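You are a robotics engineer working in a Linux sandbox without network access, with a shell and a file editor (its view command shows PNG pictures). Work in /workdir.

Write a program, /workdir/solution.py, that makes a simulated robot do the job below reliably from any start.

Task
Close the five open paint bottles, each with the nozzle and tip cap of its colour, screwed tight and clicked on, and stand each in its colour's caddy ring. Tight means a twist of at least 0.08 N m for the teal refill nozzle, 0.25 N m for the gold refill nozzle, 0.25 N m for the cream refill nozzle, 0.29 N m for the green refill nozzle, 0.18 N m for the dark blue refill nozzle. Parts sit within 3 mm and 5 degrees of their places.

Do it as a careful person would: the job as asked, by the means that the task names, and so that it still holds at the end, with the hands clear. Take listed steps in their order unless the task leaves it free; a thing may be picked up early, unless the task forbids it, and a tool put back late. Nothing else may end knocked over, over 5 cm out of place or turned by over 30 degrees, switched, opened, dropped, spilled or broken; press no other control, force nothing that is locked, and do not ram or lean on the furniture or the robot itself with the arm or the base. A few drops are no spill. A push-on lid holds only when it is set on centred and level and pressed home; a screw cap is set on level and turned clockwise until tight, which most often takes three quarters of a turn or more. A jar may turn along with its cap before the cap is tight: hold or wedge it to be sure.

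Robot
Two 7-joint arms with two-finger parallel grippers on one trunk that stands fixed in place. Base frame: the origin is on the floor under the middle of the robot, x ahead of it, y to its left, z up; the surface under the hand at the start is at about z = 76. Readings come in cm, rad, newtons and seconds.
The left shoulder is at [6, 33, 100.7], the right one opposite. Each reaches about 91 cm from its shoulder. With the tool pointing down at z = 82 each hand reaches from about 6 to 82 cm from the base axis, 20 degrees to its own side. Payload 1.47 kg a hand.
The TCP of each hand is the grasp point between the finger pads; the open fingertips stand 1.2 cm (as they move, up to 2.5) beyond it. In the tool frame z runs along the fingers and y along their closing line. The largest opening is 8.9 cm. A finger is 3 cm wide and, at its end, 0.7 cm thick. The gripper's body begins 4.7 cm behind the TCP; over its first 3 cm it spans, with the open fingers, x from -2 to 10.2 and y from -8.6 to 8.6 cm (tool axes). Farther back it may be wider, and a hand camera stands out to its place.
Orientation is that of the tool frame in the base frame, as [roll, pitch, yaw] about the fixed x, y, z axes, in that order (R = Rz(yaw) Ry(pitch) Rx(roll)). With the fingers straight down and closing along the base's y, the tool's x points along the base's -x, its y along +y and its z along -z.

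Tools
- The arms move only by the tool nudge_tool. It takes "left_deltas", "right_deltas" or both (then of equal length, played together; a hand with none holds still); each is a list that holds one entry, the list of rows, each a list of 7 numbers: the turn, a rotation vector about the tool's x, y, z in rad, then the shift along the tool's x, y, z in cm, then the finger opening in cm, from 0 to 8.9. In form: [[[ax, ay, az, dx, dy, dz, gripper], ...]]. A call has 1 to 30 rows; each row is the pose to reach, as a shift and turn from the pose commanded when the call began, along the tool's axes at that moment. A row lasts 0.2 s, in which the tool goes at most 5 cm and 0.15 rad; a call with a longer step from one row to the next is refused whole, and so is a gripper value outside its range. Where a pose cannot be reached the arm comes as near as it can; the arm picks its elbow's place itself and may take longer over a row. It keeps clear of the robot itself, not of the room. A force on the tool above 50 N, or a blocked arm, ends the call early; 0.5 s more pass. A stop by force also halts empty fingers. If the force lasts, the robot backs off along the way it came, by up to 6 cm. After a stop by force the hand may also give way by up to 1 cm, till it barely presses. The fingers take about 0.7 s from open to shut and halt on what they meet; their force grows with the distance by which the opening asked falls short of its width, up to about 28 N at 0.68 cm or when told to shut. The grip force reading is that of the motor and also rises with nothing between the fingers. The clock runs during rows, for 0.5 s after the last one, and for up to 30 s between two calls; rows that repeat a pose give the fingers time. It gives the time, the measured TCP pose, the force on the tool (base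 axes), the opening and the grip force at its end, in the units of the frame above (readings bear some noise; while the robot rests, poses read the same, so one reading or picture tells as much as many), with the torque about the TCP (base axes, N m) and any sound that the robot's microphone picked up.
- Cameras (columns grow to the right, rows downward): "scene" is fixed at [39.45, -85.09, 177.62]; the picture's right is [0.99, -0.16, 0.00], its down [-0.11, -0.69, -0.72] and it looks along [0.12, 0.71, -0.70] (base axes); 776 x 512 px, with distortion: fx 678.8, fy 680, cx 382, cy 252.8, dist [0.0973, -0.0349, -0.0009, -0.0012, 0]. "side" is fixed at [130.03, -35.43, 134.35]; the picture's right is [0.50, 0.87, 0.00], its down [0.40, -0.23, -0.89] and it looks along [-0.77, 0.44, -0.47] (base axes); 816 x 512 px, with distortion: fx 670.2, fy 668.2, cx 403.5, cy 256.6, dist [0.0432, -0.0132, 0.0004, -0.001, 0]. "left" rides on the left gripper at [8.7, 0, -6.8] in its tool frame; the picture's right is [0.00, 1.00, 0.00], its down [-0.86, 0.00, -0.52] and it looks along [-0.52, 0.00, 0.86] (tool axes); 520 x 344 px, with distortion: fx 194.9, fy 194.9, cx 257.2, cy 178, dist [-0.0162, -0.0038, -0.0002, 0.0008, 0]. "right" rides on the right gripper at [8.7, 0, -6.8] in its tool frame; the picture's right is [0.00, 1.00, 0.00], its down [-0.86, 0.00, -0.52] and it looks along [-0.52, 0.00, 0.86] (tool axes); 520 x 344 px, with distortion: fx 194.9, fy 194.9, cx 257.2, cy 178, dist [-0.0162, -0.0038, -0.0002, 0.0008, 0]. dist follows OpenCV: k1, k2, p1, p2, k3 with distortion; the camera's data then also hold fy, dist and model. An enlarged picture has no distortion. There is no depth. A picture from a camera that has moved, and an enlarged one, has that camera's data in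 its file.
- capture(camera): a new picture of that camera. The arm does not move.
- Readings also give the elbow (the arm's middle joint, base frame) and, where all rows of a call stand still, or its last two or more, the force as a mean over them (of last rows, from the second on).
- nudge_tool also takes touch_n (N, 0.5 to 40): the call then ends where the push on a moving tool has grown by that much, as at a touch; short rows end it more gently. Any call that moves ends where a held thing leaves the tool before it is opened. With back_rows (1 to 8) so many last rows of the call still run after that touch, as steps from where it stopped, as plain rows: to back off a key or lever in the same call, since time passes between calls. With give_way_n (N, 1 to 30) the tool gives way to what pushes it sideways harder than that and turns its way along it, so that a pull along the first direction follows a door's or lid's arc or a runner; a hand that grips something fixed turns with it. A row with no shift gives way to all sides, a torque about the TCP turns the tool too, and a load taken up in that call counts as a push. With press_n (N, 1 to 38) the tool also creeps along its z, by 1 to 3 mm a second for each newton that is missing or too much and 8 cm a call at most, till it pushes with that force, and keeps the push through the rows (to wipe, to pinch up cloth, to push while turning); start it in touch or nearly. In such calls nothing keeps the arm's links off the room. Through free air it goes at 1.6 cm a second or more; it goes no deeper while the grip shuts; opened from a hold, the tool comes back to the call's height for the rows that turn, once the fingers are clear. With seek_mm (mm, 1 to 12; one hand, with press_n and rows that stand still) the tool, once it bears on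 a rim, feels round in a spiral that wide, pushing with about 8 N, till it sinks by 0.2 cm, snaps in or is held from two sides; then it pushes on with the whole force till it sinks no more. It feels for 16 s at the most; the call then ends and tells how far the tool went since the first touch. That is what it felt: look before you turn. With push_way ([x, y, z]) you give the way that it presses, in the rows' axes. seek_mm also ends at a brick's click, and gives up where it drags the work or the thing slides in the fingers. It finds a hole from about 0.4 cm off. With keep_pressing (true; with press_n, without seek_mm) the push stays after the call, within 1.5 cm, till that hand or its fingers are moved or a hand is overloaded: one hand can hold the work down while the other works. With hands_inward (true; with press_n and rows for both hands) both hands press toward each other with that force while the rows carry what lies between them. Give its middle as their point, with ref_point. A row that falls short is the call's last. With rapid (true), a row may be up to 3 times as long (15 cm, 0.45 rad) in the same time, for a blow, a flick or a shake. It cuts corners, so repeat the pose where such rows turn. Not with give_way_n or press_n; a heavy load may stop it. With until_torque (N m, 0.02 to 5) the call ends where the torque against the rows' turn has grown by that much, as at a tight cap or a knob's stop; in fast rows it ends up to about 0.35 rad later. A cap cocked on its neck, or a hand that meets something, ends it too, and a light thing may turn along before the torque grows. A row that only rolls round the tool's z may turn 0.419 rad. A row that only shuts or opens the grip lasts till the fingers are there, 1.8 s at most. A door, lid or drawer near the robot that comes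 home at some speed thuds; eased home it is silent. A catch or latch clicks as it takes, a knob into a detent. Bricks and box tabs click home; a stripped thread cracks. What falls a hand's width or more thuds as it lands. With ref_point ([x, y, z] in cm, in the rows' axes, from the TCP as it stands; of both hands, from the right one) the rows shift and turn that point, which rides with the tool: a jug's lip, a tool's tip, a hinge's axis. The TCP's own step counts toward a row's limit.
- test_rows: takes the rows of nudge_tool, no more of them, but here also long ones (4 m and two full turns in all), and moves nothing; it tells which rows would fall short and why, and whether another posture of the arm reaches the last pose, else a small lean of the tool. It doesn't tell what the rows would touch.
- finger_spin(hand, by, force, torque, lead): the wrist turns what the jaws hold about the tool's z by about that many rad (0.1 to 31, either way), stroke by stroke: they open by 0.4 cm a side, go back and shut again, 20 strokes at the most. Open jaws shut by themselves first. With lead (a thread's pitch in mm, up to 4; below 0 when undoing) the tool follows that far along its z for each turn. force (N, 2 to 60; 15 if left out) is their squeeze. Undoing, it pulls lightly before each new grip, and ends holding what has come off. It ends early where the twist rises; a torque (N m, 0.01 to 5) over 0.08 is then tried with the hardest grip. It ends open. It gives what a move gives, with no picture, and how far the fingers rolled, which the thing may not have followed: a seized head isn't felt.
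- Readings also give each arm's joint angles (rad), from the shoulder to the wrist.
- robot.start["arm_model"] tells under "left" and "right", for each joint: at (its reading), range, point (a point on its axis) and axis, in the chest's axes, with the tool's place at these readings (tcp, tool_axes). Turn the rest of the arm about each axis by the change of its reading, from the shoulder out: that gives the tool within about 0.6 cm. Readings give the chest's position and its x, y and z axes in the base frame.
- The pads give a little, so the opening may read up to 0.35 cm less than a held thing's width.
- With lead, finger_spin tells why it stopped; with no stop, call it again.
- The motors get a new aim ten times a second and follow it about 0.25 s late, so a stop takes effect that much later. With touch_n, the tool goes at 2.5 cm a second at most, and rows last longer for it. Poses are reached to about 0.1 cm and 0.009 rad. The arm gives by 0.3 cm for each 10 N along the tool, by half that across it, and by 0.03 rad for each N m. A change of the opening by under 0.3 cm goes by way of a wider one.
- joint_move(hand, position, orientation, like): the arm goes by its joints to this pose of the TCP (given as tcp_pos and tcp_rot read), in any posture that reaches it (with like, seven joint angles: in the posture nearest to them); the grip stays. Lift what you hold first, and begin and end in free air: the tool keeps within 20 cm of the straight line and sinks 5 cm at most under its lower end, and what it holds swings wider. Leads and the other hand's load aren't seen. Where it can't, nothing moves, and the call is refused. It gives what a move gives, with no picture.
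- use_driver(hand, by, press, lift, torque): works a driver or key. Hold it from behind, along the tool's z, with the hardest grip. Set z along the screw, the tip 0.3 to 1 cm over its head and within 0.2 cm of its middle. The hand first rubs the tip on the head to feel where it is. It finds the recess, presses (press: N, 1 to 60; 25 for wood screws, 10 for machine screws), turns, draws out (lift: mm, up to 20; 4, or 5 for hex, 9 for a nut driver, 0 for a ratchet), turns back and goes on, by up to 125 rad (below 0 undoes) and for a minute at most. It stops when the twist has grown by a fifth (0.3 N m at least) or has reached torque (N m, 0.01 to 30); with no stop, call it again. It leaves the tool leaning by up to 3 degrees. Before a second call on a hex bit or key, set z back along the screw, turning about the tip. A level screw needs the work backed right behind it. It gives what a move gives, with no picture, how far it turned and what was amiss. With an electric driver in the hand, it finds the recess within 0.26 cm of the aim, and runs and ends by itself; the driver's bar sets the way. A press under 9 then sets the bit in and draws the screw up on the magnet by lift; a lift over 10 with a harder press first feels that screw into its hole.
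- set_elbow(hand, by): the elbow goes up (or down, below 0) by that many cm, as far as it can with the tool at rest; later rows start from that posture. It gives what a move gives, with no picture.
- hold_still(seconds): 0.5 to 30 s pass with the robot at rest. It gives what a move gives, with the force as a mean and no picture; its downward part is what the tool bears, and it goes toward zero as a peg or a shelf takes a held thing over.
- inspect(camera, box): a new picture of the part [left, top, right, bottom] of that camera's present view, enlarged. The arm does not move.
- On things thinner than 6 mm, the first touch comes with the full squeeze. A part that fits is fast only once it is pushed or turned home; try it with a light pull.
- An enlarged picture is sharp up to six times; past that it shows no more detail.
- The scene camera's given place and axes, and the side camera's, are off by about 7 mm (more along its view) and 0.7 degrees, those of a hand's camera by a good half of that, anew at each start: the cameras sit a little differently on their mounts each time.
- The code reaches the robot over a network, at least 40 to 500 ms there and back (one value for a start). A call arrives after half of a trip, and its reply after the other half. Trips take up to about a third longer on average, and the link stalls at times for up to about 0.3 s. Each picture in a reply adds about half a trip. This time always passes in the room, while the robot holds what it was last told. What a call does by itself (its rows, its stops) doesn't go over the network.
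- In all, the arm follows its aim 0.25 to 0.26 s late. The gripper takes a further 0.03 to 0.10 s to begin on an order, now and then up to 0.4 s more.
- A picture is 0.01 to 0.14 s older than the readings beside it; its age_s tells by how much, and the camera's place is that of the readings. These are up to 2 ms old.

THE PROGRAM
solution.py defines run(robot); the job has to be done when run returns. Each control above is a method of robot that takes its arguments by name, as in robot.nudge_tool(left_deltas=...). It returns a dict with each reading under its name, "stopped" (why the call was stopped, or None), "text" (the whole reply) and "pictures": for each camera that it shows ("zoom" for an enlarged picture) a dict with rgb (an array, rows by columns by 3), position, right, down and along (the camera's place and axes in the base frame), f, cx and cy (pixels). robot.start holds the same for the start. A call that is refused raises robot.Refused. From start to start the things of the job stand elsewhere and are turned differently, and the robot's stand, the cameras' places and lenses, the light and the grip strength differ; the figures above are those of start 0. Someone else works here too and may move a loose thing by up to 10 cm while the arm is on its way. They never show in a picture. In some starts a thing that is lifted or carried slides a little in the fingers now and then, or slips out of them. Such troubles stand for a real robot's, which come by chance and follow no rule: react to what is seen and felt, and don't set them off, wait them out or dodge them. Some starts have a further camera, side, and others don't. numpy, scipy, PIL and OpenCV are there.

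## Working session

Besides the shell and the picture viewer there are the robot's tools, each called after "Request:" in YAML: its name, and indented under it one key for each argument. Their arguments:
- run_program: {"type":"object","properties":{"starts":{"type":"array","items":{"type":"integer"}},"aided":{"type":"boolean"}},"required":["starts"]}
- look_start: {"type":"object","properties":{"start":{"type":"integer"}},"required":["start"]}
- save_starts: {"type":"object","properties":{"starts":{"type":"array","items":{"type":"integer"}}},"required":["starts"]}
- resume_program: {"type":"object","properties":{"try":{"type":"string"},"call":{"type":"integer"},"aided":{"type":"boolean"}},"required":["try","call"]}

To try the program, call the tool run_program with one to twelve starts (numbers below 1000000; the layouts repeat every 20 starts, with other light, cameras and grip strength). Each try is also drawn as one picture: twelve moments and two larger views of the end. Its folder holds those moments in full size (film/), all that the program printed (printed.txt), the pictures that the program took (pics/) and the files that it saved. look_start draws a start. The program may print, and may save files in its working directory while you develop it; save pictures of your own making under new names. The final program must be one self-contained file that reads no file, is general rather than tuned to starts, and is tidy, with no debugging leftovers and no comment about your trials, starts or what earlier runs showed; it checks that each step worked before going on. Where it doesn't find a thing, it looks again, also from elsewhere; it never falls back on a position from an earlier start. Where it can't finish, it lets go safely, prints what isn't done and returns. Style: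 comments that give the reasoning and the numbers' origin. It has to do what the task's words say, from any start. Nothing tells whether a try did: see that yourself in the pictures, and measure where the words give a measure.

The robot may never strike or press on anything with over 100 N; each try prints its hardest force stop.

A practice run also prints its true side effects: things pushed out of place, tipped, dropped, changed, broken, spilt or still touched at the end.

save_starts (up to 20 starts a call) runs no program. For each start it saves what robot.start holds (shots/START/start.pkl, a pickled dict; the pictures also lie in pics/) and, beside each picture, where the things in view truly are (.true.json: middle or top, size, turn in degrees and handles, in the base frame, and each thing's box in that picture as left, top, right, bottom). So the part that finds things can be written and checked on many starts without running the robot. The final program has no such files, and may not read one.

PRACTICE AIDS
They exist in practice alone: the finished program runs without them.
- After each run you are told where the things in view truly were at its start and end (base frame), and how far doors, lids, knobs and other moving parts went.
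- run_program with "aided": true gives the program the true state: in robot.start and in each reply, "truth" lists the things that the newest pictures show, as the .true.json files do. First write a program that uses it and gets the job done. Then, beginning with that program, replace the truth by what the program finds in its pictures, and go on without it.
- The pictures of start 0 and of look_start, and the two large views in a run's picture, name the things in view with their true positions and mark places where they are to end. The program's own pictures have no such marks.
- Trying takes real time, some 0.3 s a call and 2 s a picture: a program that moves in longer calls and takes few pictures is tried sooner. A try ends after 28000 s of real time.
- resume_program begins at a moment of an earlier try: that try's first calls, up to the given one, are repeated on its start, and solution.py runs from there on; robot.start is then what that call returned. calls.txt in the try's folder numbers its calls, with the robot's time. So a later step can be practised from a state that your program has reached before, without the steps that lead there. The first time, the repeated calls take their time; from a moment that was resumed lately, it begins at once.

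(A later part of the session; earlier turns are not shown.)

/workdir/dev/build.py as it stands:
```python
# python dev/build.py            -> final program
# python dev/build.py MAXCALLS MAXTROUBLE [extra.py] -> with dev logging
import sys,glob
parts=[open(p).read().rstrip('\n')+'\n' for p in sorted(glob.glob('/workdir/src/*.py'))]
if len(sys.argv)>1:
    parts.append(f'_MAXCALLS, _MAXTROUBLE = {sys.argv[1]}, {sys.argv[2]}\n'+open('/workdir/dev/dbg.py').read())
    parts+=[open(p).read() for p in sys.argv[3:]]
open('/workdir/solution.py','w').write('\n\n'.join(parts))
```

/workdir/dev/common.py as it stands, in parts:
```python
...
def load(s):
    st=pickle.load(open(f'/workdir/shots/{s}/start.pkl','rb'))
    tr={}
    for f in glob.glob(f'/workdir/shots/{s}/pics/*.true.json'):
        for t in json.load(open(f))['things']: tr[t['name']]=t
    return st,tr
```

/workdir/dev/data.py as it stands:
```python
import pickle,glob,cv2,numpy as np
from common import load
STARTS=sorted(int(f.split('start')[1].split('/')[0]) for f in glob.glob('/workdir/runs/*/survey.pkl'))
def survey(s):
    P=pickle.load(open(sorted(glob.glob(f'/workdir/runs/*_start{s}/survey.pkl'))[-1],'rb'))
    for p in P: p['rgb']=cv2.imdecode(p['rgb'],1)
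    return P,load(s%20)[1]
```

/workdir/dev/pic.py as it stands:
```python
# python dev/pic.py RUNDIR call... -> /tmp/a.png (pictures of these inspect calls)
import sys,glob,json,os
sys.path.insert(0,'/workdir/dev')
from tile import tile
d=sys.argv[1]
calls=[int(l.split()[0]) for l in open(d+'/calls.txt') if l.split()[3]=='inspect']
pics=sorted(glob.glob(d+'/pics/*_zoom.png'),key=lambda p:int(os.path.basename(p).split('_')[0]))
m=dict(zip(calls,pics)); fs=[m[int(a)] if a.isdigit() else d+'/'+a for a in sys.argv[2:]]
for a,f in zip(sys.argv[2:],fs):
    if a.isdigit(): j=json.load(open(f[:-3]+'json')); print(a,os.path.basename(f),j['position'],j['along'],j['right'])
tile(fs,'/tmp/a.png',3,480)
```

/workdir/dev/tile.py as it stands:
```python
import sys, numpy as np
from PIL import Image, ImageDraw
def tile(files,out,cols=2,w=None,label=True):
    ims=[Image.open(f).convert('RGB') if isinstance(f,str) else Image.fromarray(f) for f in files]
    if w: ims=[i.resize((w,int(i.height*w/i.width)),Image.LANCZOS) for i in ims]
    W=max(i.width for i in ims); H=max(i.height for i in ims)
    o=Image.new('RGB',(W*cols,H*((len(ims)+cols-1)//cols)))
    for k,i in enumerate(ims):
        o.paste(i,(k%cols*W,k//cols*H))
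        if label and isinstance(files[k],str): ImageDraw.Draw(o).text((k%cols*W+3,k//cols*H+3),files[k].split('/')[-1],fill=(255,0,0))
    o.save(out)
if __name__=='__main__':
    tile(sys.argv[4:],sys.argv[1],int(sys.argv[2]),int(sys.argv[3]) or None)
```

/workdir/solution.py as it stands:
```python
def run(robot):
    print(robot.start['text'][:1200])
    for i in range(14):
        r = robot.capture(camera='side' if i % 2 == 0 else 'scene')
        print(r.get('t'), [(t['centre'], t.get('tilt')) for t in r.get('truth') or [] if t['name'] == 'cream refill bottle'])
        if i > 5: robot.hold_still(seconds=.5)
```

Request:
resume_program:
  try: "018_start510"
  call: 720
  aided: true

```text
start 510: the program ran to its end; ended at 1338 s after 22 calls; force stops 1, the hardest at 70 N; side effects: refill cream is still touched; picture: runs/019_start510/film.png
truly, at the start (base frame, cm): bottle caddy middle [67.8, -9.3, 79.0], turned -85.0 degrees; teal refill bottle middle [58.1, 32.1, 82.9], turned -174.0 degrees; gold refill bottle middle [71.7, 22.7, 82.9], turned 26.0 degrees; cream refill bottle middle [70.7, 31.0, 82.9], turned 53.0 degrees; green refill bottle middle [46.2, 4.5, 82.9], turned 35.0 degrees; dark blue refill bottle middle [43.7, 25.9, 82.9], turned -141.0 degrees; teal refill nozzle middle [53.0, -8.5, 78.9], turned -172.0 degrees; teal tip cap middle [41.6, -32.0, 77.9], turned -19.0 degrees; gold refill nozzle middle [68.1, -43.2, 78.9], turned -7.0 degrees; gold tip cap middle [59.2, -39.5, 77.9], turned -2.0 degrees; cream refill nozzle middle [71.2, -37.4, 78.9], turned 9.0 degrees; cream tip cap middle [43.8, -29.5, 77.9], turned -173.0 degrees; green refill nozzle middle [57.4, -17.2, 78.9], turned -127.0 degrees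; green tip cap middle [48.1, -14.6, 77.9], turned -47.0 degrees; dark blue refill nozzle middle [48.4, -4.0, 78.9], turned 118.0 degrees; dark blue tip cap middle [59.3, -44.7, 76.6], turned 179.0 degrees
truly, at the end (base frame, cm): bottle caddy middle [67.8, -9.3, 79.0], turned -85.0 degrees; teal refill bottle middle [66.7, 2.7, 84.1], turned 106.0 degrees; gold refill bottle middle [67.4, -3.3, 84.1], turned 3.0 degrees; cream refill bottle middle [52.0, 9.7, 82.9], turned 21.0 degrees; green refill bottle middle [68.3, -15.2, 84.1], turned 23.0 degrees; dark blue refill bottle middle [68.9, -21.3, 84.1], turned -168.0 degrees; teal refill nozzle middle [66.7, 2.7, 91.2], turned -31.0 degrees; teal tip cap middle [66.7, 2.7, 92.8], turned 96.0 degrees; gold refill nozzle middle [67.4, -3.3, 91.2], turned -132.0 degrees; gold tip cap middle [49.2, -37.6, 78.7], turned -6.0 degrees; cream refill nozzle middle [71.2, -37.4, 78.9], turned 9.0 degrees; cream tip cap middle [43.8, -29.5, 77.9], turned -173.0 degrees; green refill nozzle middle [68.3, -15.2, 91.2], turned 66.0 degrees; green tip cap middle [68.3, -15.2, 92.8], turned -44.0 degrees; dark blue refill nozzle middle [54.7, 2.7, 77.7], turned -144.0 degrees; dark blue tip cap middle [59.3, -44.7, 76.6], turned 179.0 degrees
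t: 1327.1
left_tcp_pos: [51.79, 9.85, 88.15]
left_tcp_rot: [3.138, 0.269, 2.616]
left_contact_force: [1.0, 0.8, 0.3]
left_torque: [-0.01, 0.05, 0.03]
left_finger_gap: 4.26
left_grasp_force: 27.6
left_joint angles: [-0.909, 0.724, 1.491, 2.196, -1.038, 0.846, -2.503]
left_elbow: [22.49, 45.59, 122.51]
right_tcp_pos: [24.13, -44.06, 111.59]
right_tcp_rot: [3.136, 0.002, -0.302]
right_contact_force: [0.2, 0.0, -0.7]
right_torque: [0.02, -0.02, 0.0]
right_finger_gap: 2.38
right_grasp_force: 0.2
right_joint angles: [-0.248, -0.888, -0.148, 2.292, -0.122, 1.733, -0.059]
right_elbow: [-12.92, -29.12, 123.21]
left joints allow a turn about the tool's z of: [0.698, -6.109]
chest position: [0.0, 0.0, 100.7]
chest axes: [[1.0, 0.0, 0.0], [0.0, 1.0, 0.0], [0.0, 0.0, 1.0]]
stops so far: 1, the hardest at 70 N
None [([52.0, 9.7, 82.9], 0)]
None [([52.0, 9.7, 82.9], 0)]
None [([52.0, 9.7, 82.9], 0)]
None [([52.0, 9.7, 82.9], 0)]
None [([52.0, 9.7, 82.9], 0)]
None [([52.0, 9.7, 82.9], 0)]
None [([52.0, 9.7, 82.9], 0)]
None [([52.0, 9.7, 82.9], 0)]
None [([52.0, 9.7, 82.9], 0)]
None [([52.0, 9.7, 82.9], 0)]
None [([52.0, 9.7, 82.9], 0)]
None [([52.0, 9.7, 82.9], 0)]
None [([52.0, 9.7, 82.9], 0)]
None [([52.0, 9.7, 82.9], 0)]
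```

```bash
cd /workdir && python dev/build.py && cat dev/env.py dev/state.py; wc -l dev/mock.py; cat dev/mock.py
```

```text
import sys,glob,time; sys.path.insert(0,'/workdir/dev')
from data import *; from tile import tile
for _f in sorted(glob.glob('/workdir/src/*.py')): exec(compile(open(_f).read(),_f,'exec'))
np.set_printoptions(precision=2,suppress=True,linewidth=170)
COL=['teal','gold','cream','green','dark blue']
TN={'bottle':' refill bottle','nozzle':' refill nozzle','cap':' tip cap'}
def mkviews(s,zoom=True):
    P,tr=survey(s); st=load(s%20)[0]; arms={h:Arm(st,h) for h in HANDS}; mounts={h:PoseError([.4,.4,.6],.007) for h in HANDS}; V=[]; ST={}; WL=[]
    for p in P:
        if zoom is not None and p['zoom']!=zoom: continue
        r=p['state']; tools={h:(np.array(r[h+'_tcp_pos']),Rotation.from_euler('xyz',r[h+'_tcp_rot']).as_matrix()) for h in HANDS}
        body=np.concatenate([np.r_[carried(gripper_balls(r[h+'_finger_gap']),*tools[h]),arm_balls(arms[h],r[h+'_joint angles'])] for h in HANDS])
        V.append(View(p,p['hand'],8.9,mounts[p['hand']],ST.setdefault(tuple(p['position']),PoseError([.06]*3,.0012)),tools,body,[],WL)); V[-1].zoom=p['zoom']
    return V,mounts,tr
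def draw(view,things,z=3,crop=None,others=np.zeros((0,4)),balls=False):
    im=cv2.resize(view.rgb,None,fx=z,fy=z,interpolation=cv2.INTER_CUBIC); eye=view.camera()[0]
    if balls:
        for b in view.body:
            d=(b[:3]-eye)@view.camera()[1][:,2]
            if d>b[3]+.5:
                uv=(view.pixels(b[:3])+.5)*z
                if np.abs(uv).max()<5000: cv2.circle(im,tuple(np.int32(uv).tolist()),int(b[3]*view.f/d*z),(0,255,255),1)
    for t in things:
        t=view.place(t)[0]; X,a,b=t.contour(eye); ok=view.shows(X+.05*a,others)
        for x,o,bb in zip((view.pixels(X)+.5)*z,ok,b):
            if np.abs(x).max()<5000: cv2.circle(im,tuple(np.int32(x).tolist()),1,((255,0,255) if bb else (255,0,0)) if o else (0,0,255),-1)
    if crop:
        t=view.place(things[0])[0]; c=(view.pixels(t.middle)+.5)*z
        im=cv2.getRectSubPix(im,(crop,crop),tuple(map(float,c)))
    return im
def truething(tr,c,k):
    t=tr[c+TN[k]]; return Thing(k,c,np.array(t['centre'])-UP*SHAPES[k].height/2),t['tilt']
def unplain(o):
    if isinstance(o,list): return [unplain(a) for a in o]
    if isinstance(o,dict) and '_c' in o:
        c=globals()[o['_c']]; x=c.__new__(c); x.__dict__.update({k:unplain(v) for k,v in o.items() if k!='_c'})
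        if c is Thing: x.shape=SHAPES[x.kind]
        if c is View: x.gap=getattr(x,'gap',8.9); x.rgb=cv2.imdecode(x.rgb,1); x.pads=getattr(x,'pads',[])
        if c is Box: x.doubt=getattr(x,'doubt',.25)
        return x
    return o
def share(views):
    """restore the sharing of mounts and stances"""
    M={};S={}
    for v in views: v.mount=M.setdefault(v.hand,v.mount); v.stance=S.setdefault(tuple(v.origin),v.stance)
    return M
def loadworld(d):
    if isinstance(d,str): d=pickle.load(open(d,'rb'))
    W=World(); W.things={k:unplain(t) for k,t in d['things'].items()}; W.lost={W.things[k] for k in d['lost']}
    W.clutter=None if d['clutter'] is None else np.float32(d['clutter'])
    for k in ('mat','strip','base','board','pegs','samples'): setattr(W,k,unplain(d.get(k)))
    return W
def loadsurvey(f):
    d=pickle.load(open(f,'rb')); V=unplain(d['views']); T=unplain(d['triples']); E=Eyes.__new__(Eyes); E.world=loadworld(d['world']); E.mounts=share(V+sum(T,[])); return E,V,T,d['truth']
def terr(t,tr):
    T=tr.get(t.colour+TN.get(t.kind,'?')); return f"err {t.middle-T['centre']} tilt {t.tilt:.1f}/{T['tilt']}" if T else ''
def loadmeasure(f):
    d=pickle.load(open(f,'rb')); d['views']=unplain(d['views']); share(d['views']); d['things']=unplain(d['things']); d['after']=unplain(d['after']); return d
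def afterworld(run,n):
    """eyes/world/views as they stood after survey n"""
    E,V,T,tr=loadsurvey(f'/workdir/runs/{run}/survey{n}.pkl'); d=pickle.load(open(f'/workdir/runs/{run}/world{n}.pkl','rb')); E.world=W=loadworld(d)
    for h,m in zip(HANDS,d['mounts']): E.mounts[h].value=m
    for v in V: v.walls=W.walls+W.floors
    return E,W,V,T,tr
def crops(V,c,things=(),n=8,z=5,size=(380,300),per=4,others=NO_BALLS):
    ims=[]
    for v in V[:n]:
        im=draw(v,things,z,others=others); ims.append(cv2.getRectSubPix(im,size,tuple(map(float,(v.pixels(np.array(c,float))+.5)*z))))
    while len(ims)%per: ims.append(0*ims[0])
    return np.vstack([np.hstack(ims[i:i+per]) for i in range(0,len(ims),per)])[...,::-1]
# exec: rebuild a Job (mock robot) at measure M of a run
exec(open('/workdir/dev/mock.py').read().split("if __name__")[0])
import re
def state(run,M):
    d=loadmeasure(f'/workdir/runs/{run}/m/{M:03d}.pkl'); n=d['n']
    ws=sorted(int(re.search(r'world(\d+)',f)[1]) for f in glob.glob(f'/workdir/runs/{run}/world*.pkl')); w=max(x for x in ws if x<=n)
    W=loadworld(f'/workdir/runs/{run}/world{w}.pkl'); layout=int(run.split('start')[1])%20
    for k in range(1,M+1):
        e=pickle.load(open(f'/workdir/runs/{run}/m/{k:03d}.pkl','rb'))
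        if e['n']<w: continue
        for t in unplain(e['after']):
            if (t.kind,t.colour) in W.things:
                o=W.things[t.kind,t.colour]; o.foot,o.axis,o.hand,o.parts=t.foot,t.axis,t.hand,t.parts; o.gripped=t.copy()
                for kind in t.parts:
                    if kind!=t.kind: W.things.pop((kind,t.colour),None)
    m=Mock(layout); job=m.job=Job(m); job.world=job.eyes.world=job.planner.world=W; job.surveys=1
    L=open(f'/workdir/runs/{run}/log.txt').read().split('\n'); v=d['views'][0]
    for h in HANDS:
        last=[l for l in L if re.match(r'\s*#(\d+) t\d+ \w+ '+h[0],l) and int(re.match(r'\s*#(\d+)',l)[1])<=n][-1]
        q7=float(re.search(r'q7 (\S+)',last)[1]); m.gap[h]=float(re.search(r' g (\S+)',last)[1])
        arm=m.arms[h]; rng=np.random.default_rng(0); q=rng.uniform(arm.range[:,0]*.6,arm.range[:,1]*.6,(3000,7)); q[:,3]=np.abs(q[:,3]); q[:,6]=q7
        p,R=v.tools[h]
        for _ in range(40): q,e=arm._step(q,p,R)
        c=np.where(e<.003,10*np.abs(q[:,6]-q7)+.1*arm.strain(q),99); m.q[h]=q[c.argmin()]
    job.body.state=m.reply(); job.body.commanded={h:job.body.pose(h) for h in HANDS}
    for t in W.things.values():
        if t.hand: job.body.load[t.hand]=t
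    return m,job
78 dev/mock.py
# kinematic mock of the robot: checks planning and job logic with true positions
exec(open('/workdir/dev/env.py').read())
import os,traceback,warnings; warnings.simplefilter('ignore')
class Refused(Exception): pass
class Mock:
    Refused=Refused
    def __init__(s,layout):
        s.start,s.tr=load(layout); s.arms={h:Arm(s.start,h) for h in HANDS}
        s.q={h:np.array(s.start[h+'_joint angles']) for h in HANDS}; s.gap=dict.fromkeys(HANDS,8.9); s.t=0; s.n=0; s.turned=0; s.tight=False; s.minroom=9
    def reply(s,stopped=None,text=''):
        r=dict(stopped=stopped,text=text,t=s.t); s.n+=1
        for h in HANDS:
            p,R=s.arms[h].forward(s.q[h])[:2]
            r.update({h+'_tcp_pos':p,h+'_tcp_rot':Rotation.from_matrix(R).as_euler('xyz'),h+'_joint angles':s.q[h],h+'_finger_gap':s.gap[h],h+'_contact_force':[0,0,0],h+'_torque':[0,0,.5*s.tight]})
        return r
    def joint_move(s,hand,position,orientation,like):
        q,ok=s.arms[hand].follow(np.array(like),np.array([position]),Rotation.from_euler('xyz',orientation).as_matrix()[None])
        if not ok: raise Refused('unreachable')
        s.q[hand]=q[0]; s.t+=3; s.swings=getattr(s,'swings',0)+bool(s.job.body.load[hand]); return s.reply()
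    def nudge_tool(s,left_deltas=None,right_deltas=None,touch_n=None,press_n=None,until_torque=None):
        h='left' if left_deltas else 'right'; rows=np.array((left_deltas or right_deltas)[0]); arm=s.arms[h]; job=s.job
        assert len(rows)<=30 and 0<=rows[0,6]<=8.9
        d=np.diff(np.r_[np.zeros((1,7)),rows],axis=0); Rs=np.r_[np.eye(3)[None],rotation(rows[:,:3])]; a=norm(rotvec(inverse(Rs[:-1])@Rs[1:]))
        assert norm(d[:,3:6]).max()<=5 and a.max()<=(.419 if not rows[:,[0,1,3,4,5]].any() else .15),(norm(d[:,3:6]).max(),a.max())
        p,R=arm.forward(s.q[h])[:2]; s.t+=.5+.2*len(rows)
        if rows[0,6]>0: s.gap[h]=rows[0,6]; s.tight=False
        elif not rows[:,:6].any():
            tip=p+R[:,2]*1.5; t=min(job.world.loose(),key=lambda t:t.distance(tip)); s.gap[h]={'bottle':4.25 if (tip-t.foot)@t.axis<10.8 else 2.45,'nozzle':2.45,'cap':1.22}[t.kind]
        for row in rows:
            q,ok=arm.follow(s.q[h],(p+R@row[3:6])[None],(R@rotation(row[:3]))[None])
            if not ok: return s.reply(None,'out of reach')
            s.q[h]=q[0]; L=job.body.load[h]
            if touch_n and L and (R@row[3:6])[2]<0:
                pp,RR=arm.forward(s.q[h])[:2]; hd=L.copy(pp+RR@L.foot,RR@L.axis); seat=job.world.seat(L)
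                z=seat[1].foot[2] if seat and norm((seat[1].foot-hd.foot)[:2])<1 else job.world.resting(L,hd.middle,None if hd.tilt<45 else 0.)[-1].foot[2]
                if hd.foot[2]<z+.05: return s.reply('touch','heard: snap')
            if until_torque and s.turned+row[2]>9: s.turned=0; s.tight=True; return s.reply('torque')
        if until_torque: s.turned+=rows[-1,2]
        return s.reply()
def setup(layout):
    m=Mock(layout); job=m.job=Job(m); W=job.world; tr=m.tr
    src=[s for s in STARTS if s%20==layout]
    d=pickle.load(open(f'/workdir/dev/worlds/{src[0] if src else 126}.pkl','rb'))
    c=tr['bottle caddy']; yaw=np.radians(c['yaw']); off=np.zeros(3); 
    for k,col in enumerate(COL): W.put(W.things['ring',col],Thing('ring',col,np.r_[c['centre'][:2],78]+(k-2)*6*heading(yaw)))
    W.set_base(); rng=np.random.default_rng(layout)
    for kind in TN:
        for col in COL:
            T=tr[col+TN[kind]]; a=np.radians(T['tilt']); y=1.5 if kind=='bottle' and T['tilt']>45 else 0. if T['tilt']<45 else rng.uniform(0,6.28)
            ax=d['axes'][kind,col] if src else np.sin(a)*heading(y)+np.cos(a)*UP
            if not T['tilt']: ax=UP
            W.put(W.things[kind,col],Thing(kind,col,np.array(T['centre'])-ax*SHAPES[kind].height/2,ax))
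    if src:
        W.mat,W.strip,W.board=[upright_box(*b) for b in d['boxes']]; W.set_samples(d['points']); W.set_clutter(d['points'])
        feet = W.strip.middle + np.outer(np.arange(-9, 10, 4.5), W.strip.axes[:, 0]); W.pegs = Balls(np.array([(*foot[:2], W.strip.top + h, .35) for foot in feet for h in (.35, 1.)]))
    return m,job
def mockrun(layout):
    m,job=setup(layout); job.surveys=1; t0=time.time()
    for h in HANDS: job.surveys=0; job.park(h); job.surveys=1
    job.survey=lambda:[job.park(h) for h in HANDS]; job.eyes.zoom=lambda*a:None; job.eyes.measure=lambda*a:None
    oc=job.clasp
    def clasp(gs,thing,*a):
        g=oc(gs,thing,*a); print('  %s:%s c%.1f lean%.0f dip%.0f h%.1f #%d @%s'%(str(thing)[:2]+thing.kind[0].upper()+'v'*hasattr(g,'turner'),g.hand[0],g.cost,np.degrees(np.arctan2(g.held.axis[0],-g.held.axis[2])),np.degrees(np.arccos(-g.R[2,2].clip(-1,1))),-g.held.foot@g.held.axis,gs.index(g),np.round(thing.foot[:2])),end='\n' if len(thing.parts)==3 else ''); return g
    job.clasp=clasp; ow=job.watch
    def watch(*a):
        r=ow(*a)
        if not r: print(' NOWATCH',end='')
        return r
    job.watch=watch
    orec=job.recover
    def recover():
        e=sys.exc_info()[1]
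        if e and os.environ.get('TB'): print('   TB',[f.name for f in traceback.extract_tb(e.__traceback__)])
        orec()
    job.recover=recover
    job.work(); print('layout',layout,'done',[job.done(c) for c in COL],'calls',m.n,'sim t %.0f'%m.t,'loaded swings',m.swings,'cpu %.0f'%(time.time()-t0),flush=True)
if __name__=='__main__':
    for l in map(int,sys.argv[1:]): mockrun(l)
```

```bash
cd /workdir && cat src/20_things.py
```

```text
# ---------------------------------------------------------------- things and the robot's body


class Shape:
    """A solid of revolution, given by its outline (radius, height) from the bottom centre on.

    The first `black` segments are black, the others have the thing's colour. `marks` are heights
    on the axis where that colour is seen from above; `lying` is the axis's tilt when it lies.
    """
    # Distances from the surface are tabled in cells of this size, up to RIM beyond it.
    CELL, RIM = .02, 1.

    def __init__(self, outline, marks, lying=90, black=0):
        self.outline = V = np.array(outline, float)
        self.radius, self.height = V.max(0)
        self.marks, self.lying, self.black = np.array(marks), np.radians(lying), black
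        along = np.diff(V, axis=0)
        self.normals = N = unit(along[:, ::-1] * [1, -1])
        # Edges show at the outline's convex corners (circles) and where the sight line grazes a wall (sides).
        circles, sides = [], []
        for j in range(1, len(N)):
            if N[j - 1, 0] * N[j, 1] > N[j - 1, 1] * N[j, 0]:
                count = int(2 * np.pi * V[j, 0] / (.1 + .14 * V[j, 0]))
                circles += [(j, 2 * np.pi * (k + .5) / count) for k in range(count)]
            if N[j, 0] > .1:
                count = int(np.ceil(norm(along[j]) / (.1 + .14 * V[j, 0])))
                sides += [(j, (k + .5) / count, sign) for k in range(count) for sign in (-1, 1)]
        self.circles, self.sides = np.array(circles).T, np.array(sides).T
        filled = np.zeros((int((self.height + 2 * self.RIM) / self.CELL),
                           int((self.radius + self.RIM) / self.CELL)), np.uint8)
        cv2.fillPoly(filled, [np.int32(np.round((V + [0, self.RIM]) / self.CELL))], 1)
        self.field = self.CELL * (ndimage.distance_transform_edt(1 - filled)
                                  - ndimage.distance_transform_edt(filled))

    def distance(self, r, h):
        """Signed distance from the surface."""
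        rows, columns = self.field.shape
        i, j = (h + self.RIM) / self.CELL, r / self.CELL
        ci, cj = np.clip(i, 0, rows - 1), np.minimum(j, columns - 1)
        return self.field[np.int32(ci + .5), np.int32(cj + .5)] + self.CELL * np.hypot(i - ci, j - cj)

    def contour(self, eye):
        """Edges seen from `eye`, which lies in the x-z plane: points, outward directions, blackness."""
        V, N = self.outline, self.normals
        j, angle = self.circles[0].astype(int), self.circles[1]
        out = heading(angle)
        X = out * V[j, :1] + UP * V[j, 1:]
        below, above = (out * N[k, :1] + UP * N[k, 1:] for k in (j - 1, j))
        seen_below, seen_above = (np.sum(n * (eye - X), 1) > 0 for n in (below, above))
        border = seen_below & seen_above & (j == self.black)
        across = unit(np.cross(np.cross(UP, out), X - eye))
        outward = np.where(border[:, None], out, below + above)
        across *= np.sign(np.sum(across * outward, 1))[:, None]
        keep = border | (seen_below != seen_above)
        black = np.where(seen_above, j, j - 1) < self.black

        k, part, sign = self.sides[0].astype(int), self.sides[1], self.sides[2]
        r, h = (V[k] + part[:, None] * (V[k + 1] - V[k])).T
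        cos = (r - N[k, 1] / N[k, 0] * (eye[2] - h)) / max(eye[0], 1e-6)
        out, grazed = heading(sign * np.arccos(np.clip(cos, -1, 1))), np.abs(cos) < 1
        return (np.r_[X[keep], (out * r[:, None] + UP * h[:, None])[grazed]],
                np.r_[across[keep], (out * N[k, :1] + UP * N[k, 1:])[grazed]],
                np.r_[black[keep], (k < self.black)[grazed]])


# Outlines in cm, measured on enlarged side views of the parts.
SHAPES = {
    'bottle': Shape([(0, 0), (2., 0), (2.14, .15), (2.14, 9.3), (2., 10.05), (1.73, 10.58), (1.34, 10.96),
                     (.94, 11.05), (.94, 12.15), (.79, 12.15), (.79, 11), (0, 11)], marks=[1.5, 3, 4.5, 6, 7.5]),
    'nozzle': Shape([(0, 0), (1.28, 0), (1.28, 1.13), (1.24, 1.43), (1.07, 1.53), (.59, 1.55), (.59, 2.57),
                     (.345, 2.6), (.175, 4.2), (0, 4.2)], marks=[1.9, 2.2, 2.5], lying=111, black=4),
    'cap': Shape([(0, 0), (.61, 0), (.61, 2.), (.47, 2.2), (0, 2.2)], marks=[.7, 1.1, 1.5]),
    'ring': Shape([(2.36, 0), (2.74, 0), (2.74, 3.12), (2.38, 3.12), (2.36, 0)], marks=[]),
}
# The same parts as rows of spheres (height, radius), for quick tests of room and sight.
BALLS = {'bottle': [(2.2, 2.2), (4.4, 2.2), (6.6, 2.2), (8.8, 2.2), (11.3, .95)],
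         'nozzle': [(.9, 1.2), (2.1, .6), (3.2, .3), (4., .2)],
         'cap': [(.6, .63), (1.6, .63)],
         'ring': [(1., 2.6)]}
# The two pads are the first so many of a gripper's spheres.
PAD_BALLS = 48


class Thing:
    """A part with whatever sits on it. Its pose is in the base frame, or in the tool frame while held."""

    def __init__(self, kind, colour, foot, axis=UP):
        self.kind, self.colour, self.shape = kind, colour, SHAPES[kind]
        self.foot, self.axis = np.array(foot, float), unit(axis)
        # The height of each part's foot; the hand that carries the thing, and its pose when gripped.
        self.parts = {kind: 0.}
        self.hand = self.gripped = None

    def __str__(self):
        return f'{self.colour} {self.kind}'

    def at(self, h):
        return self.foot + np.multiply.outer(h, self.axis)

    @property
    def height(self):
        return max(h + SHAPES[kind].height for kind, h in self.parts.items())

    @property
    def middle(self):
        return self.at(self.shape.height / 2)

    @property
    def tilt(self):
        return np.degrees(np.arccos(np.clip(self.axis[2], -1, 1)))

    def copy(self, foot=None, axis=None):
        twin = Thing(self.kind, self.colour, self.foot if foot is None else foot,
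                     self.axis if axis is None else axis)
        twin.parts, twin.hand = dict(self.parts), self.hand
        return twin

    def bounds(self):
        return self.at(self.height / 2), float(np.hypot(self.height / 2, self.shape.radius))

    def distance(self, X):
        X = X - self.foot
        h = np.einsum('...i,...i', X, self.axis)
        r = np.sqrt(np.maximum(np.einsum('...i,...i', X, X) - h * h, 0))
        return np.min([SHAPES[kind].distance(r, h - base) for kind, base in self.parts.items()], 0)

    def balls(self):
        """Spheres (x, y, z, radius) that fill the thing."""
        rows = [(*self.at(base + h), r) for kind, base in self.parts.items() for h, r in BALLS[kind]]
        return np.array(rows)

    def contour(self, eye):
        """The edges that `eye` sees of the thing itself: points, outward directions, blackness."""
        toward = eye - self.foot
        out = unit(toward - (toward @ self.axis) * self.axis + 1e-6 * np.cross(self.axis, [.6, .8, 0]))
        axes = np.array([out, np.cross(self.axis, out), self.axis])
        pieces = []
        for kind, base in self.parts.items():
            X, across, black = SHAPES[kind].contour(axes @ toward - base * UP)
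            pieces.append((X @ axes + self.at(base), across @ axes, black))
        X, across, black = (np.concatenate(a) for a in zip(*pieces))
        steps = np.geomspace(.1, self.height, 22)[:, None, None]
        seen = self.distance(X + .03 * across + steps * unit(eye - X)).min(0) > -.025
        return X[seen], across[seen], black[seen]


class Balls:
    """An obstacle made of spheres (x, y, z, radius)."""

    def __init__(self, balls):
        self.centres, self.radii = balls[:, :3], balls[:, 3]

    def bounds(self):
        centre = (self.centres.min(0) + self.centres.max(0)) / 2
        return centre, float(np.max(norm(self.centres - centre) + self.radii))

    def distance(self, X):
        parts = np.array_split(X, len(X) // 2000 + 1)
        return np.concatenate([(cdist(part, self.centres) - self.radii).min(1) for part in parts])


class Box:
    """A box. Where it only has to hide things, it counts as smaller by `doubt` all round."""

    def __init__(self, middle, axes, size, doubt):
        self.middle, self.axes, self.half, self.doubt = middle, axes, np.array(size) / 2, doubt
        self.top = middle[2] + self.half[2]

    def distance(self, X):
        d = np.abs((X - self.middle) @ self.axes) - self.half
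        return norm(np.maximum(d, 0)) + np.minimum(d.max(-1), 0)

    def inset(self, X):
        """How far inside the box's outline, seen from above, points are."""
        return (self.half[:2] - np.abs((X[..., :2] - self.middle[:2]) @ self.axes[:2, :2])).min(-1)

    def hides(self, eye, X):
        start, rays = (eye - self.middle) @ self.axes, (X - eye) @ self.axes + 1e-9
        half = self.half - self.doubt
        one, two = (-half - start) / rays, (half - start) / rays
        return np.maximum(np.minimum(one, two).max(-1), 0) < np.minimum(np.maximum(one, two).min(-1), 1)


def upright_box(middle, yaw, length, width, bottom, top):
    return Box(np.r_[middle[:2], (bottom + top) / 2], rotation(UP * yaw), (length, width, top - bottom), .25)


def fingertip(gap):
    """How far the tips stand beyond the TCP: the fingers swing on links 5 cm long."""
    return -2.5 + np.sqrt(25 - (gap / 2 - 1) ** 2)


def gripper_balls(gap):
    """Spheres that cover the pads, links, body and camera, in the tool frame. The sizes are those of
    the robot's description, filled in from pictures of one hand taken by the other."""
    tip, y = fingertip(gap), gap / 2
    pads = [(x, y + .35, tip - z, .36) for x in (-1.25, -.42, .42, 1.25) for z in (.35, 1.1, 1.9, 2.8, 3.7)]
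    pads += [(x, y + w, tip - .05, .05) for x in (-1.55, 1.55) for w in (.05, .65)]
    pivot = np.array([0, y + 1, tip - 4.6])
    knuckle = np.array([0, np.interp(gap, [0, 2.5, 5.5, 8.9], [4.6, 5.8, 7., 8.]),
                        np.interp(gap, [0, 2.5, 5.5, 8.9], [-4.4, -4.9, -5.8, -7.2])])
    links = [(x, y + .8, tip - z, .58) for x in (-.3, .3) for z in (1.35, 2.3, 3.3)]
    links += [(x, *(pivot + s * ([0, 1.3, -5.5] - pivot))[1:], .65) for x in (-.8, .8) for s in (0, .35, .7)]
    links += [(*(pivot + s * (knuckle - pivot)), .85) for s in (.33, .66, 1)]
    links += [(*(knuckle + s * ([0, 4, -8.5] - knuckle)), .9) for s in (.33, .66)]
    links += [(.5, 2.7, -7.1, 2.6), (.5, 2.5, -10.2, 3), (0, 1.2, -13.3, 3.7),
              (-4.1, .5, -9.4, 1.7), (-4.1, .5, -11, 1.7)]
    body = [(.5, 0, -7.1, 2.6), (0, 0, -16, 4), (0, 0, -19, 4.2),
            (5, 0, -11.4, 1.4), (7, 0, -10, 1.3), (9.3, 0, -8.1, 1.8)]
    pads, links, mirror = np.array(pads), np.array(links), [1, -1, 1, 1]
    return np.r_[pads, pads * mirror, links, links * mirror, body]


def pad_boxes(p, R, gap):
    return [Box(p + R @ [0, side * (gap / 2 + .35), fingertip(gap) - 2], R, (3.2, .7, 4), 0) for side in (-1, 1)]


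def carried(balls, p, R):
    """Spheres given in a tool frame, at a batch of tool poses."""
    centres = p[..., None, :] + balls[..., :3] @ inverse(R)
    return np.concatenate([centres, balls[..., 3:] + 0 * centres[..., :1]], -1)


def arm_balls(arm, q):
    """Spheres that cover the arm's links; the joint housings bulge along the joints' axes."""
    _, _, P, A = arm.forward(q)
    shoulder, upper, elbow, wrist, flange = (P[..., i, :] for i in (0, 2, 3, 4, 6))
    forearm = wrist + A[..., 4, :] * np.sum((elbow - wrist) * A[..., 4, :], -1, keepdims=True)
    balls = [(wrist + s * A[..., 5, :], 5) for s in (-4, 4)] + [(flange, 5), (flange + (wrist - flange) / 2, 5)]
    balls += [(wrist + s * (forearm - wrist), 5.5) for s in (.2, .4, .6, .8)]
    balls += [(elbow + s * A[..., 3, :], 6) for s in (-4, 4)]
    balls += [(shoulder + s * (upper - shoulder), 6.5) for s in (.8, .45, 0)]
    return np.stack([np.concatenate([c, r + 0 * c[..., :1]], -1) for c, r in balls], -2)


def hidden(eye, X, balls):
    """Whether a sphere lies between the eye and each point."""
    rays, centres = X - eye[..., None, :], balls[..., :3] - eye[..., None, :]
    length = norm(rays)[..., None]
    along = (rays / length) @ inverse(centres)
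    room = (balls[..., 3] ** 2 - np.sum(centres ** 2, -1))[..., None, :]
    return ((along ** 2 + room > 0) & (along > 0) & (along < length) & (room < 0)).any(-1)
```

```bash
cd /workdir && cat > dev/low.py <<'E'
# python dev/low.py RUNDIR t0 t1: close views between these times
import glob,json,os,sys
d=sys.argv[1]
calls=[(int(l.split()[0]),l.split()[1]) for l in open(d+'/calls.txt') if l.split()[3]=='inspect']
pics=sorted(glob.glob(d+'/pics/*_zoom.png'),key=lambda p:int(os.path.basename(p).split('_')[0]))
for (c,t),p in zip(calls,pics):
    j=json.load(open(p[:-3]+'json'))
    if j['position'][2]<float(sys.argv[4] if len(sys.argv)>4 else 105) and float(sys.argv[2])<float(t)<float(sys.argv[3]): print(c,t,[round(x) for x in j['position']],end='; ')
E
python dev/low.py runs/018_start516 900 2200 108; echo; echo; python dev/low.py runs/018_start503 0 2600 92; ls -la runs/018_start503/printed.txt
```

```text
414 902.0 [31, 3, 83]; 420 915.8 [51, 4, 104]; 422 919.3 [43, 20, 104]; 437 950.8 [39, 7, 103]; 439 953.7 [54, 9, 103]; 448 978.4 [51, 18, 95]; 454 989.4 [51, 18, 90]; 459 1006.7 [50, 4, 104]; 460 1007.3 [25, 0, 95]; 462 1010.0 [50, 4, 102]; 463 1010.6 [25, 0, 95]; 476 1054.1 [41, -2, 94]; 482 1065.8 [42, 1, 89]; 488 1083.1 [52, 6, 93]; 489 1083.7 [27, 16, 90]; 491 1086.4 [53, 6, 91]; 492 1087.0 [27, 16, 90]; 498 1100.8 [51, 4, 93]; 499 1101.5 [27, 16, 90]; 507 1134.8 [29, 34, 102]; 513 1146.4 [27, 33, 96]; 516 1152.0 [42, 5, 97]; 521 1161.9 [43, 6, 100]; 529 1181.9 [40, -10, 94]; 535 1193.3 [40, -10, 89]; 539 1203.4 [37, 7, 101]; 540 1204.0 [56, 29, 96]; 542 1206.7 [37, 7, 99]; 543 1207.3 [56, 29, 96]; 548 1216.7 [37, 7, 102]; 549 1217.3 [56, 29, 96]; 558 1248.3 [47, 27, 83]; 564 1262.9 [51, 16, 104]; 566 1266.1 [37, 6, 104]; 587 1308.2 [36, 11, 103]; 589 1311.2 [51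, 16, 103]; 599 1338.6 [45, -19, 95]; 605 1349.7 [45, -19, 90]; 609 1362.0 [39, 3, 104]; 610 1362.6 [33, 30, 95]; 612 1365.2 [39, 4, 103]; 613 1365.7 [33, 30, 95]; 628 1412.5 [42, -5, 94]; 634 1424.2 [43, -2, 89]; 640 1442.5 [58, -13, 93]; 641 1443.0 [36, 4, 88]; 643 1445.7 [58, -13, 91]; 644 1446.2 [36, 4, 88]; 650 1460.0 [58, -16, 93]; 651 1460.6 [36, 4, 88]; 741 1608.0 [57, 35, 94]; 747 1623.3 [53, 32, 91]; 751 1631.6 [38, 24, 94]; 756 1641.0 [34, 21, 94]; 762 1657.4 [45, 27, 97]; 768 1669.1 [41, 25, 93]; 775 1682.7 [37, 18, 84]; 780 1697.5 [37, 18, 85]; 782 1699.7 [36, 19, 86]; 787 1715.9 [32, 23, 85]; 789 1718.5 [34, 25, 86]; 795 1736.3 [31, 30, 84]; 886 1881.0 [55, -19, 94]; 892 1891.9 [55, -19, 89]; 896 1904.3 [46, 21, 101]; 897 1904.9 [48, 46, 93]; 899 1907.6 [46, 21, 99]; 900 1908.1 [48, 46, 93]; 905 1918.1 [46, 21, 103]; 906 1918.7 [48, 46, 93]; 913 1940.5 [37, 32, 83]; 919 1955.5 [45, 22, 104]; 921 1958.7 [33, 11, 104]; 940 1995.9 [42, 7, 104]; 942 1998.8 [46, 22, 103]; 951 2026.9 [35, 8, 95]; 957 2038.3 [35, 8, 90]; 962 2052.0 [49, 13, 104]; 963 2052.6 [29, -6, 95]; 965 2055.2 [49, 13, 102]; 966 2055.8 [29, -6, 95]; 978 2087.6 [46, 21, 105]; 984 2099.2 [46, 21, 100]; 991 2118.8 [65, 14, 104]; 992 2119.3 [38, 15, 94]; 994 2121.9 [65, 14, 102]; 995 2122.5 [38, 15, 94]; 1001 2136.4 [65, 14, 105]; 1002 2137.0 [38, 15, 94]; 1010 2159.7 [27, 10, 97]; 1011 2160.4 [27, 10, 97]; 1012 2161.0 [27, 10, 97]; 1013 2161.6 [27, 10, 97]; 1014 2162.4 [27, 10, 97]; 

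113 153.6 [38, 6, 89]; 137 193.1 [31, 4, 83]; 185 282.0 [46, 5, 89]; 213 347.9 [79, 4, 91]; 234 390.9 [55, 3, 89]; 240 403.0 [65, -6, 91]; 261 445.6 [47, -1, 89]; 268 463.5 [39, 6, 92]; 271 465.5 [39, 6, 92]; 277 473.4 [39, 6, 92]; 287 507.0 [45, 8, 83]; 323 582.6 [52, -1, 89]; 329 591.4 [53, -4, 85]; 355 655.0 [56, 7, 89]; 363 667.2 [46, 23, 88]; 365 669.1 [64, 14, 92]; 366 669.2 [46, 23, 88]; 373 682.1 [46, 23, 88]; 408 759.5 [54, 9, 83]; 440 826.0 [52, -3, 90]; 446 835.6 [51, -6, 87]; 466 891.5 [53, 10, 89]; 472 901.1 [54, 14, 86]; 478 918.2 [68, -13, 91]; 481 920.3 [68, -12, 89]; 488 932.5 [68, -17, 89]; 508 965.8 [40, 19, 92]; 527 1000.5 [75, -12, 90]; 553 1043.8 [33, 5, 83]; 601 1133.1 [50, -23, 92]; 632 1199.9 [61, 13, 89]; 641 1219.0 [74, 20, 92]; 649 1226.7 [74, 20, 91]; 673 1277.9 [46, 4, 92]; 685 1304.8 [62, -14, 92]; 691 1313.7 [63, -14, 87]; 713 1356.7 [33, 5, 83]; 755 1440.0 [56, -4, 88]; 791 1514.1 [46, 11, 88]; 794 1516.1 [46, 11, 88]; 801 1528.0 [46, 11, 88]; 829 1599.6 [45, 5, 88]; 832 1601.7 [45, 5, 88]; 839 1613.6 [45, 5, 88]; 870 1684.9 [69, -12, 92]; 906 1764.8 [70, 34, 92]; 943 1841.4 [69, -12, 92]; 979 1922.0 [70, 34, 92]; 1017 2006.8 [68, -13, 91]; 1052 2084.5 [70, -12, 91]; 1080 2147.1 [72, 34, 91]; 1118 2231.7 [69, -13, 91]; 1153 2306.4 [71, 34, 91]; 1192 2389.2 [70, -13, 91]; 1230 2476.0 [70, -13, 91]; 1258 2539.1 [71, 34, 92]; -rw-r--r-- 1 agent agent 48 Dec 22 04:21 runs/018_start503/printed.txt
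```

```bash
cd /workdir && python dev/pic.py runs/018_start516 741 747 751 756 762 768 775 780 782 787 789 795; awk '$1>=735 && $1<=802 {printf "%s:%s:%s ", $1,$2,substr($4,1,3)}' runs/018_start516/calls.txt
```

```text
741 803_zoom.png [56.97, 35.25, 93.98] [0.4338, 0.3006, -0.8493] [0.5677, -0.8233, -0.0015]
747 809_zoom.png [52.82, 32.35, 91.28] [0.4385, 0.2914, -0.8502] [0.5424, -0.8401, -0.0082]
751 813_zoom.png [38.01, 23.9, 93.99] [0.1883, 0.134, -0.9729] [0.5739, -0.8189, -0.0017]
756 818_zoom.png [33.83, 20.87, 94.11] [0.2877, 0.2023, -0.9361] [0.5714, -0.8207, -0.0018]
762 824_zoom.png [45.03, 27.38, 96.57] [-0.1746, -0.095, -0.98] [-0.477, 0.8789, -0.0002]
768 830_zoom.png [41.34, 25.34, 93.15] [-0.1754, -0.0943, -0.98] [-0.4766, 0.8791, 0.0007]
775 839_zoom.png [36.62, 18.19, 84.5] [0.6957, -0.6933, -0.1882] [0.7063, 0.7079, 0.0032]
780 845_zoom.png [36.69, 18.23, 84.88] [0.6915, -0.692, -0.2076] [0.7073, 0.7069, -0.0004]
782 847_zoom.png [35.68, 19.21, 86.4] [0.6864, -0.6817, -0.2535] [0.7058, 0.7083, 0.0067]
787 852_zoom.png [31.97, 23.0, 84.64] [0.6878, -0.6837, -0.2441] [0.7063, 0.7079, 0.0076]
789 854_zoom.png [34.04, 25.09, 86.37] [0.4876, -0.8361, -0.2516] [0.8641, 0.5033, 0.0023]
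795 860_zoom.png [31.35, 29.7, 84.17] [0.4884, -0.8414, -0.2314] [0.8649, 0.5019, 0.0008]
735:1577.3:nud 736:1577.7:ins 737:1582.2:nud 738:1584.8:joi 739:1604.7:joi 740:1607.6:nud 741:1608.0:ins 742:1609.5:nud 743:1613.7:nud 744:1615.5:nud 745:1616.8:nud 746:1622.9:nud 747:1623.3:ins 748:1626.4:nud 749:1628.7:nud 750:1631.2:nud 751:1631.6:ins 752:1634.1:nud 753:1636.4:nud 754:1637.7:nud 755:1640.7:nud 756:1641.0:ins 757:1643.3:nud 758:1646.8:nud 759:1648.9:joi 760:1654.9:joi 761:1657.0:nud 762:1657.4:ins 763:1659.0:nud 764:1663.1:nud 765:1665.1:nud 766:1667.0:nud 767:1668.6:nud 768:1669.1:ins 769:1672.0:nud 770:1674.5:joi 771:1676.7:joi 772:1678.5:joi 773:1680.1:joi 774:1682.3:nud 775:1682.7:ins 776:1685.0:nud 777:1689.3:nud 778:1693.6:nud 779:1697.2:nud 780:1697.5:ins 781:1699.2:nud 782:1699.7:ins 783:1702.6:nud 784:1707.0:nud 785:1711.3:nud 786:1715.5:nud 787:1715.9:ins 788:1718.0:nud 789:1718.5:ins 790:1721.6:nud 791:1725.9:nud 792:1730.4:nud 793:1731.7:nud 794:1736.0:nud 795:1736.3:ins 796:1738.3:nud 797:1741.0:nud 798:1742.8:joi 799:1744.7:joi 800:1747.3:joi 801:1749.0:joi 802:1749.4:ins 
```

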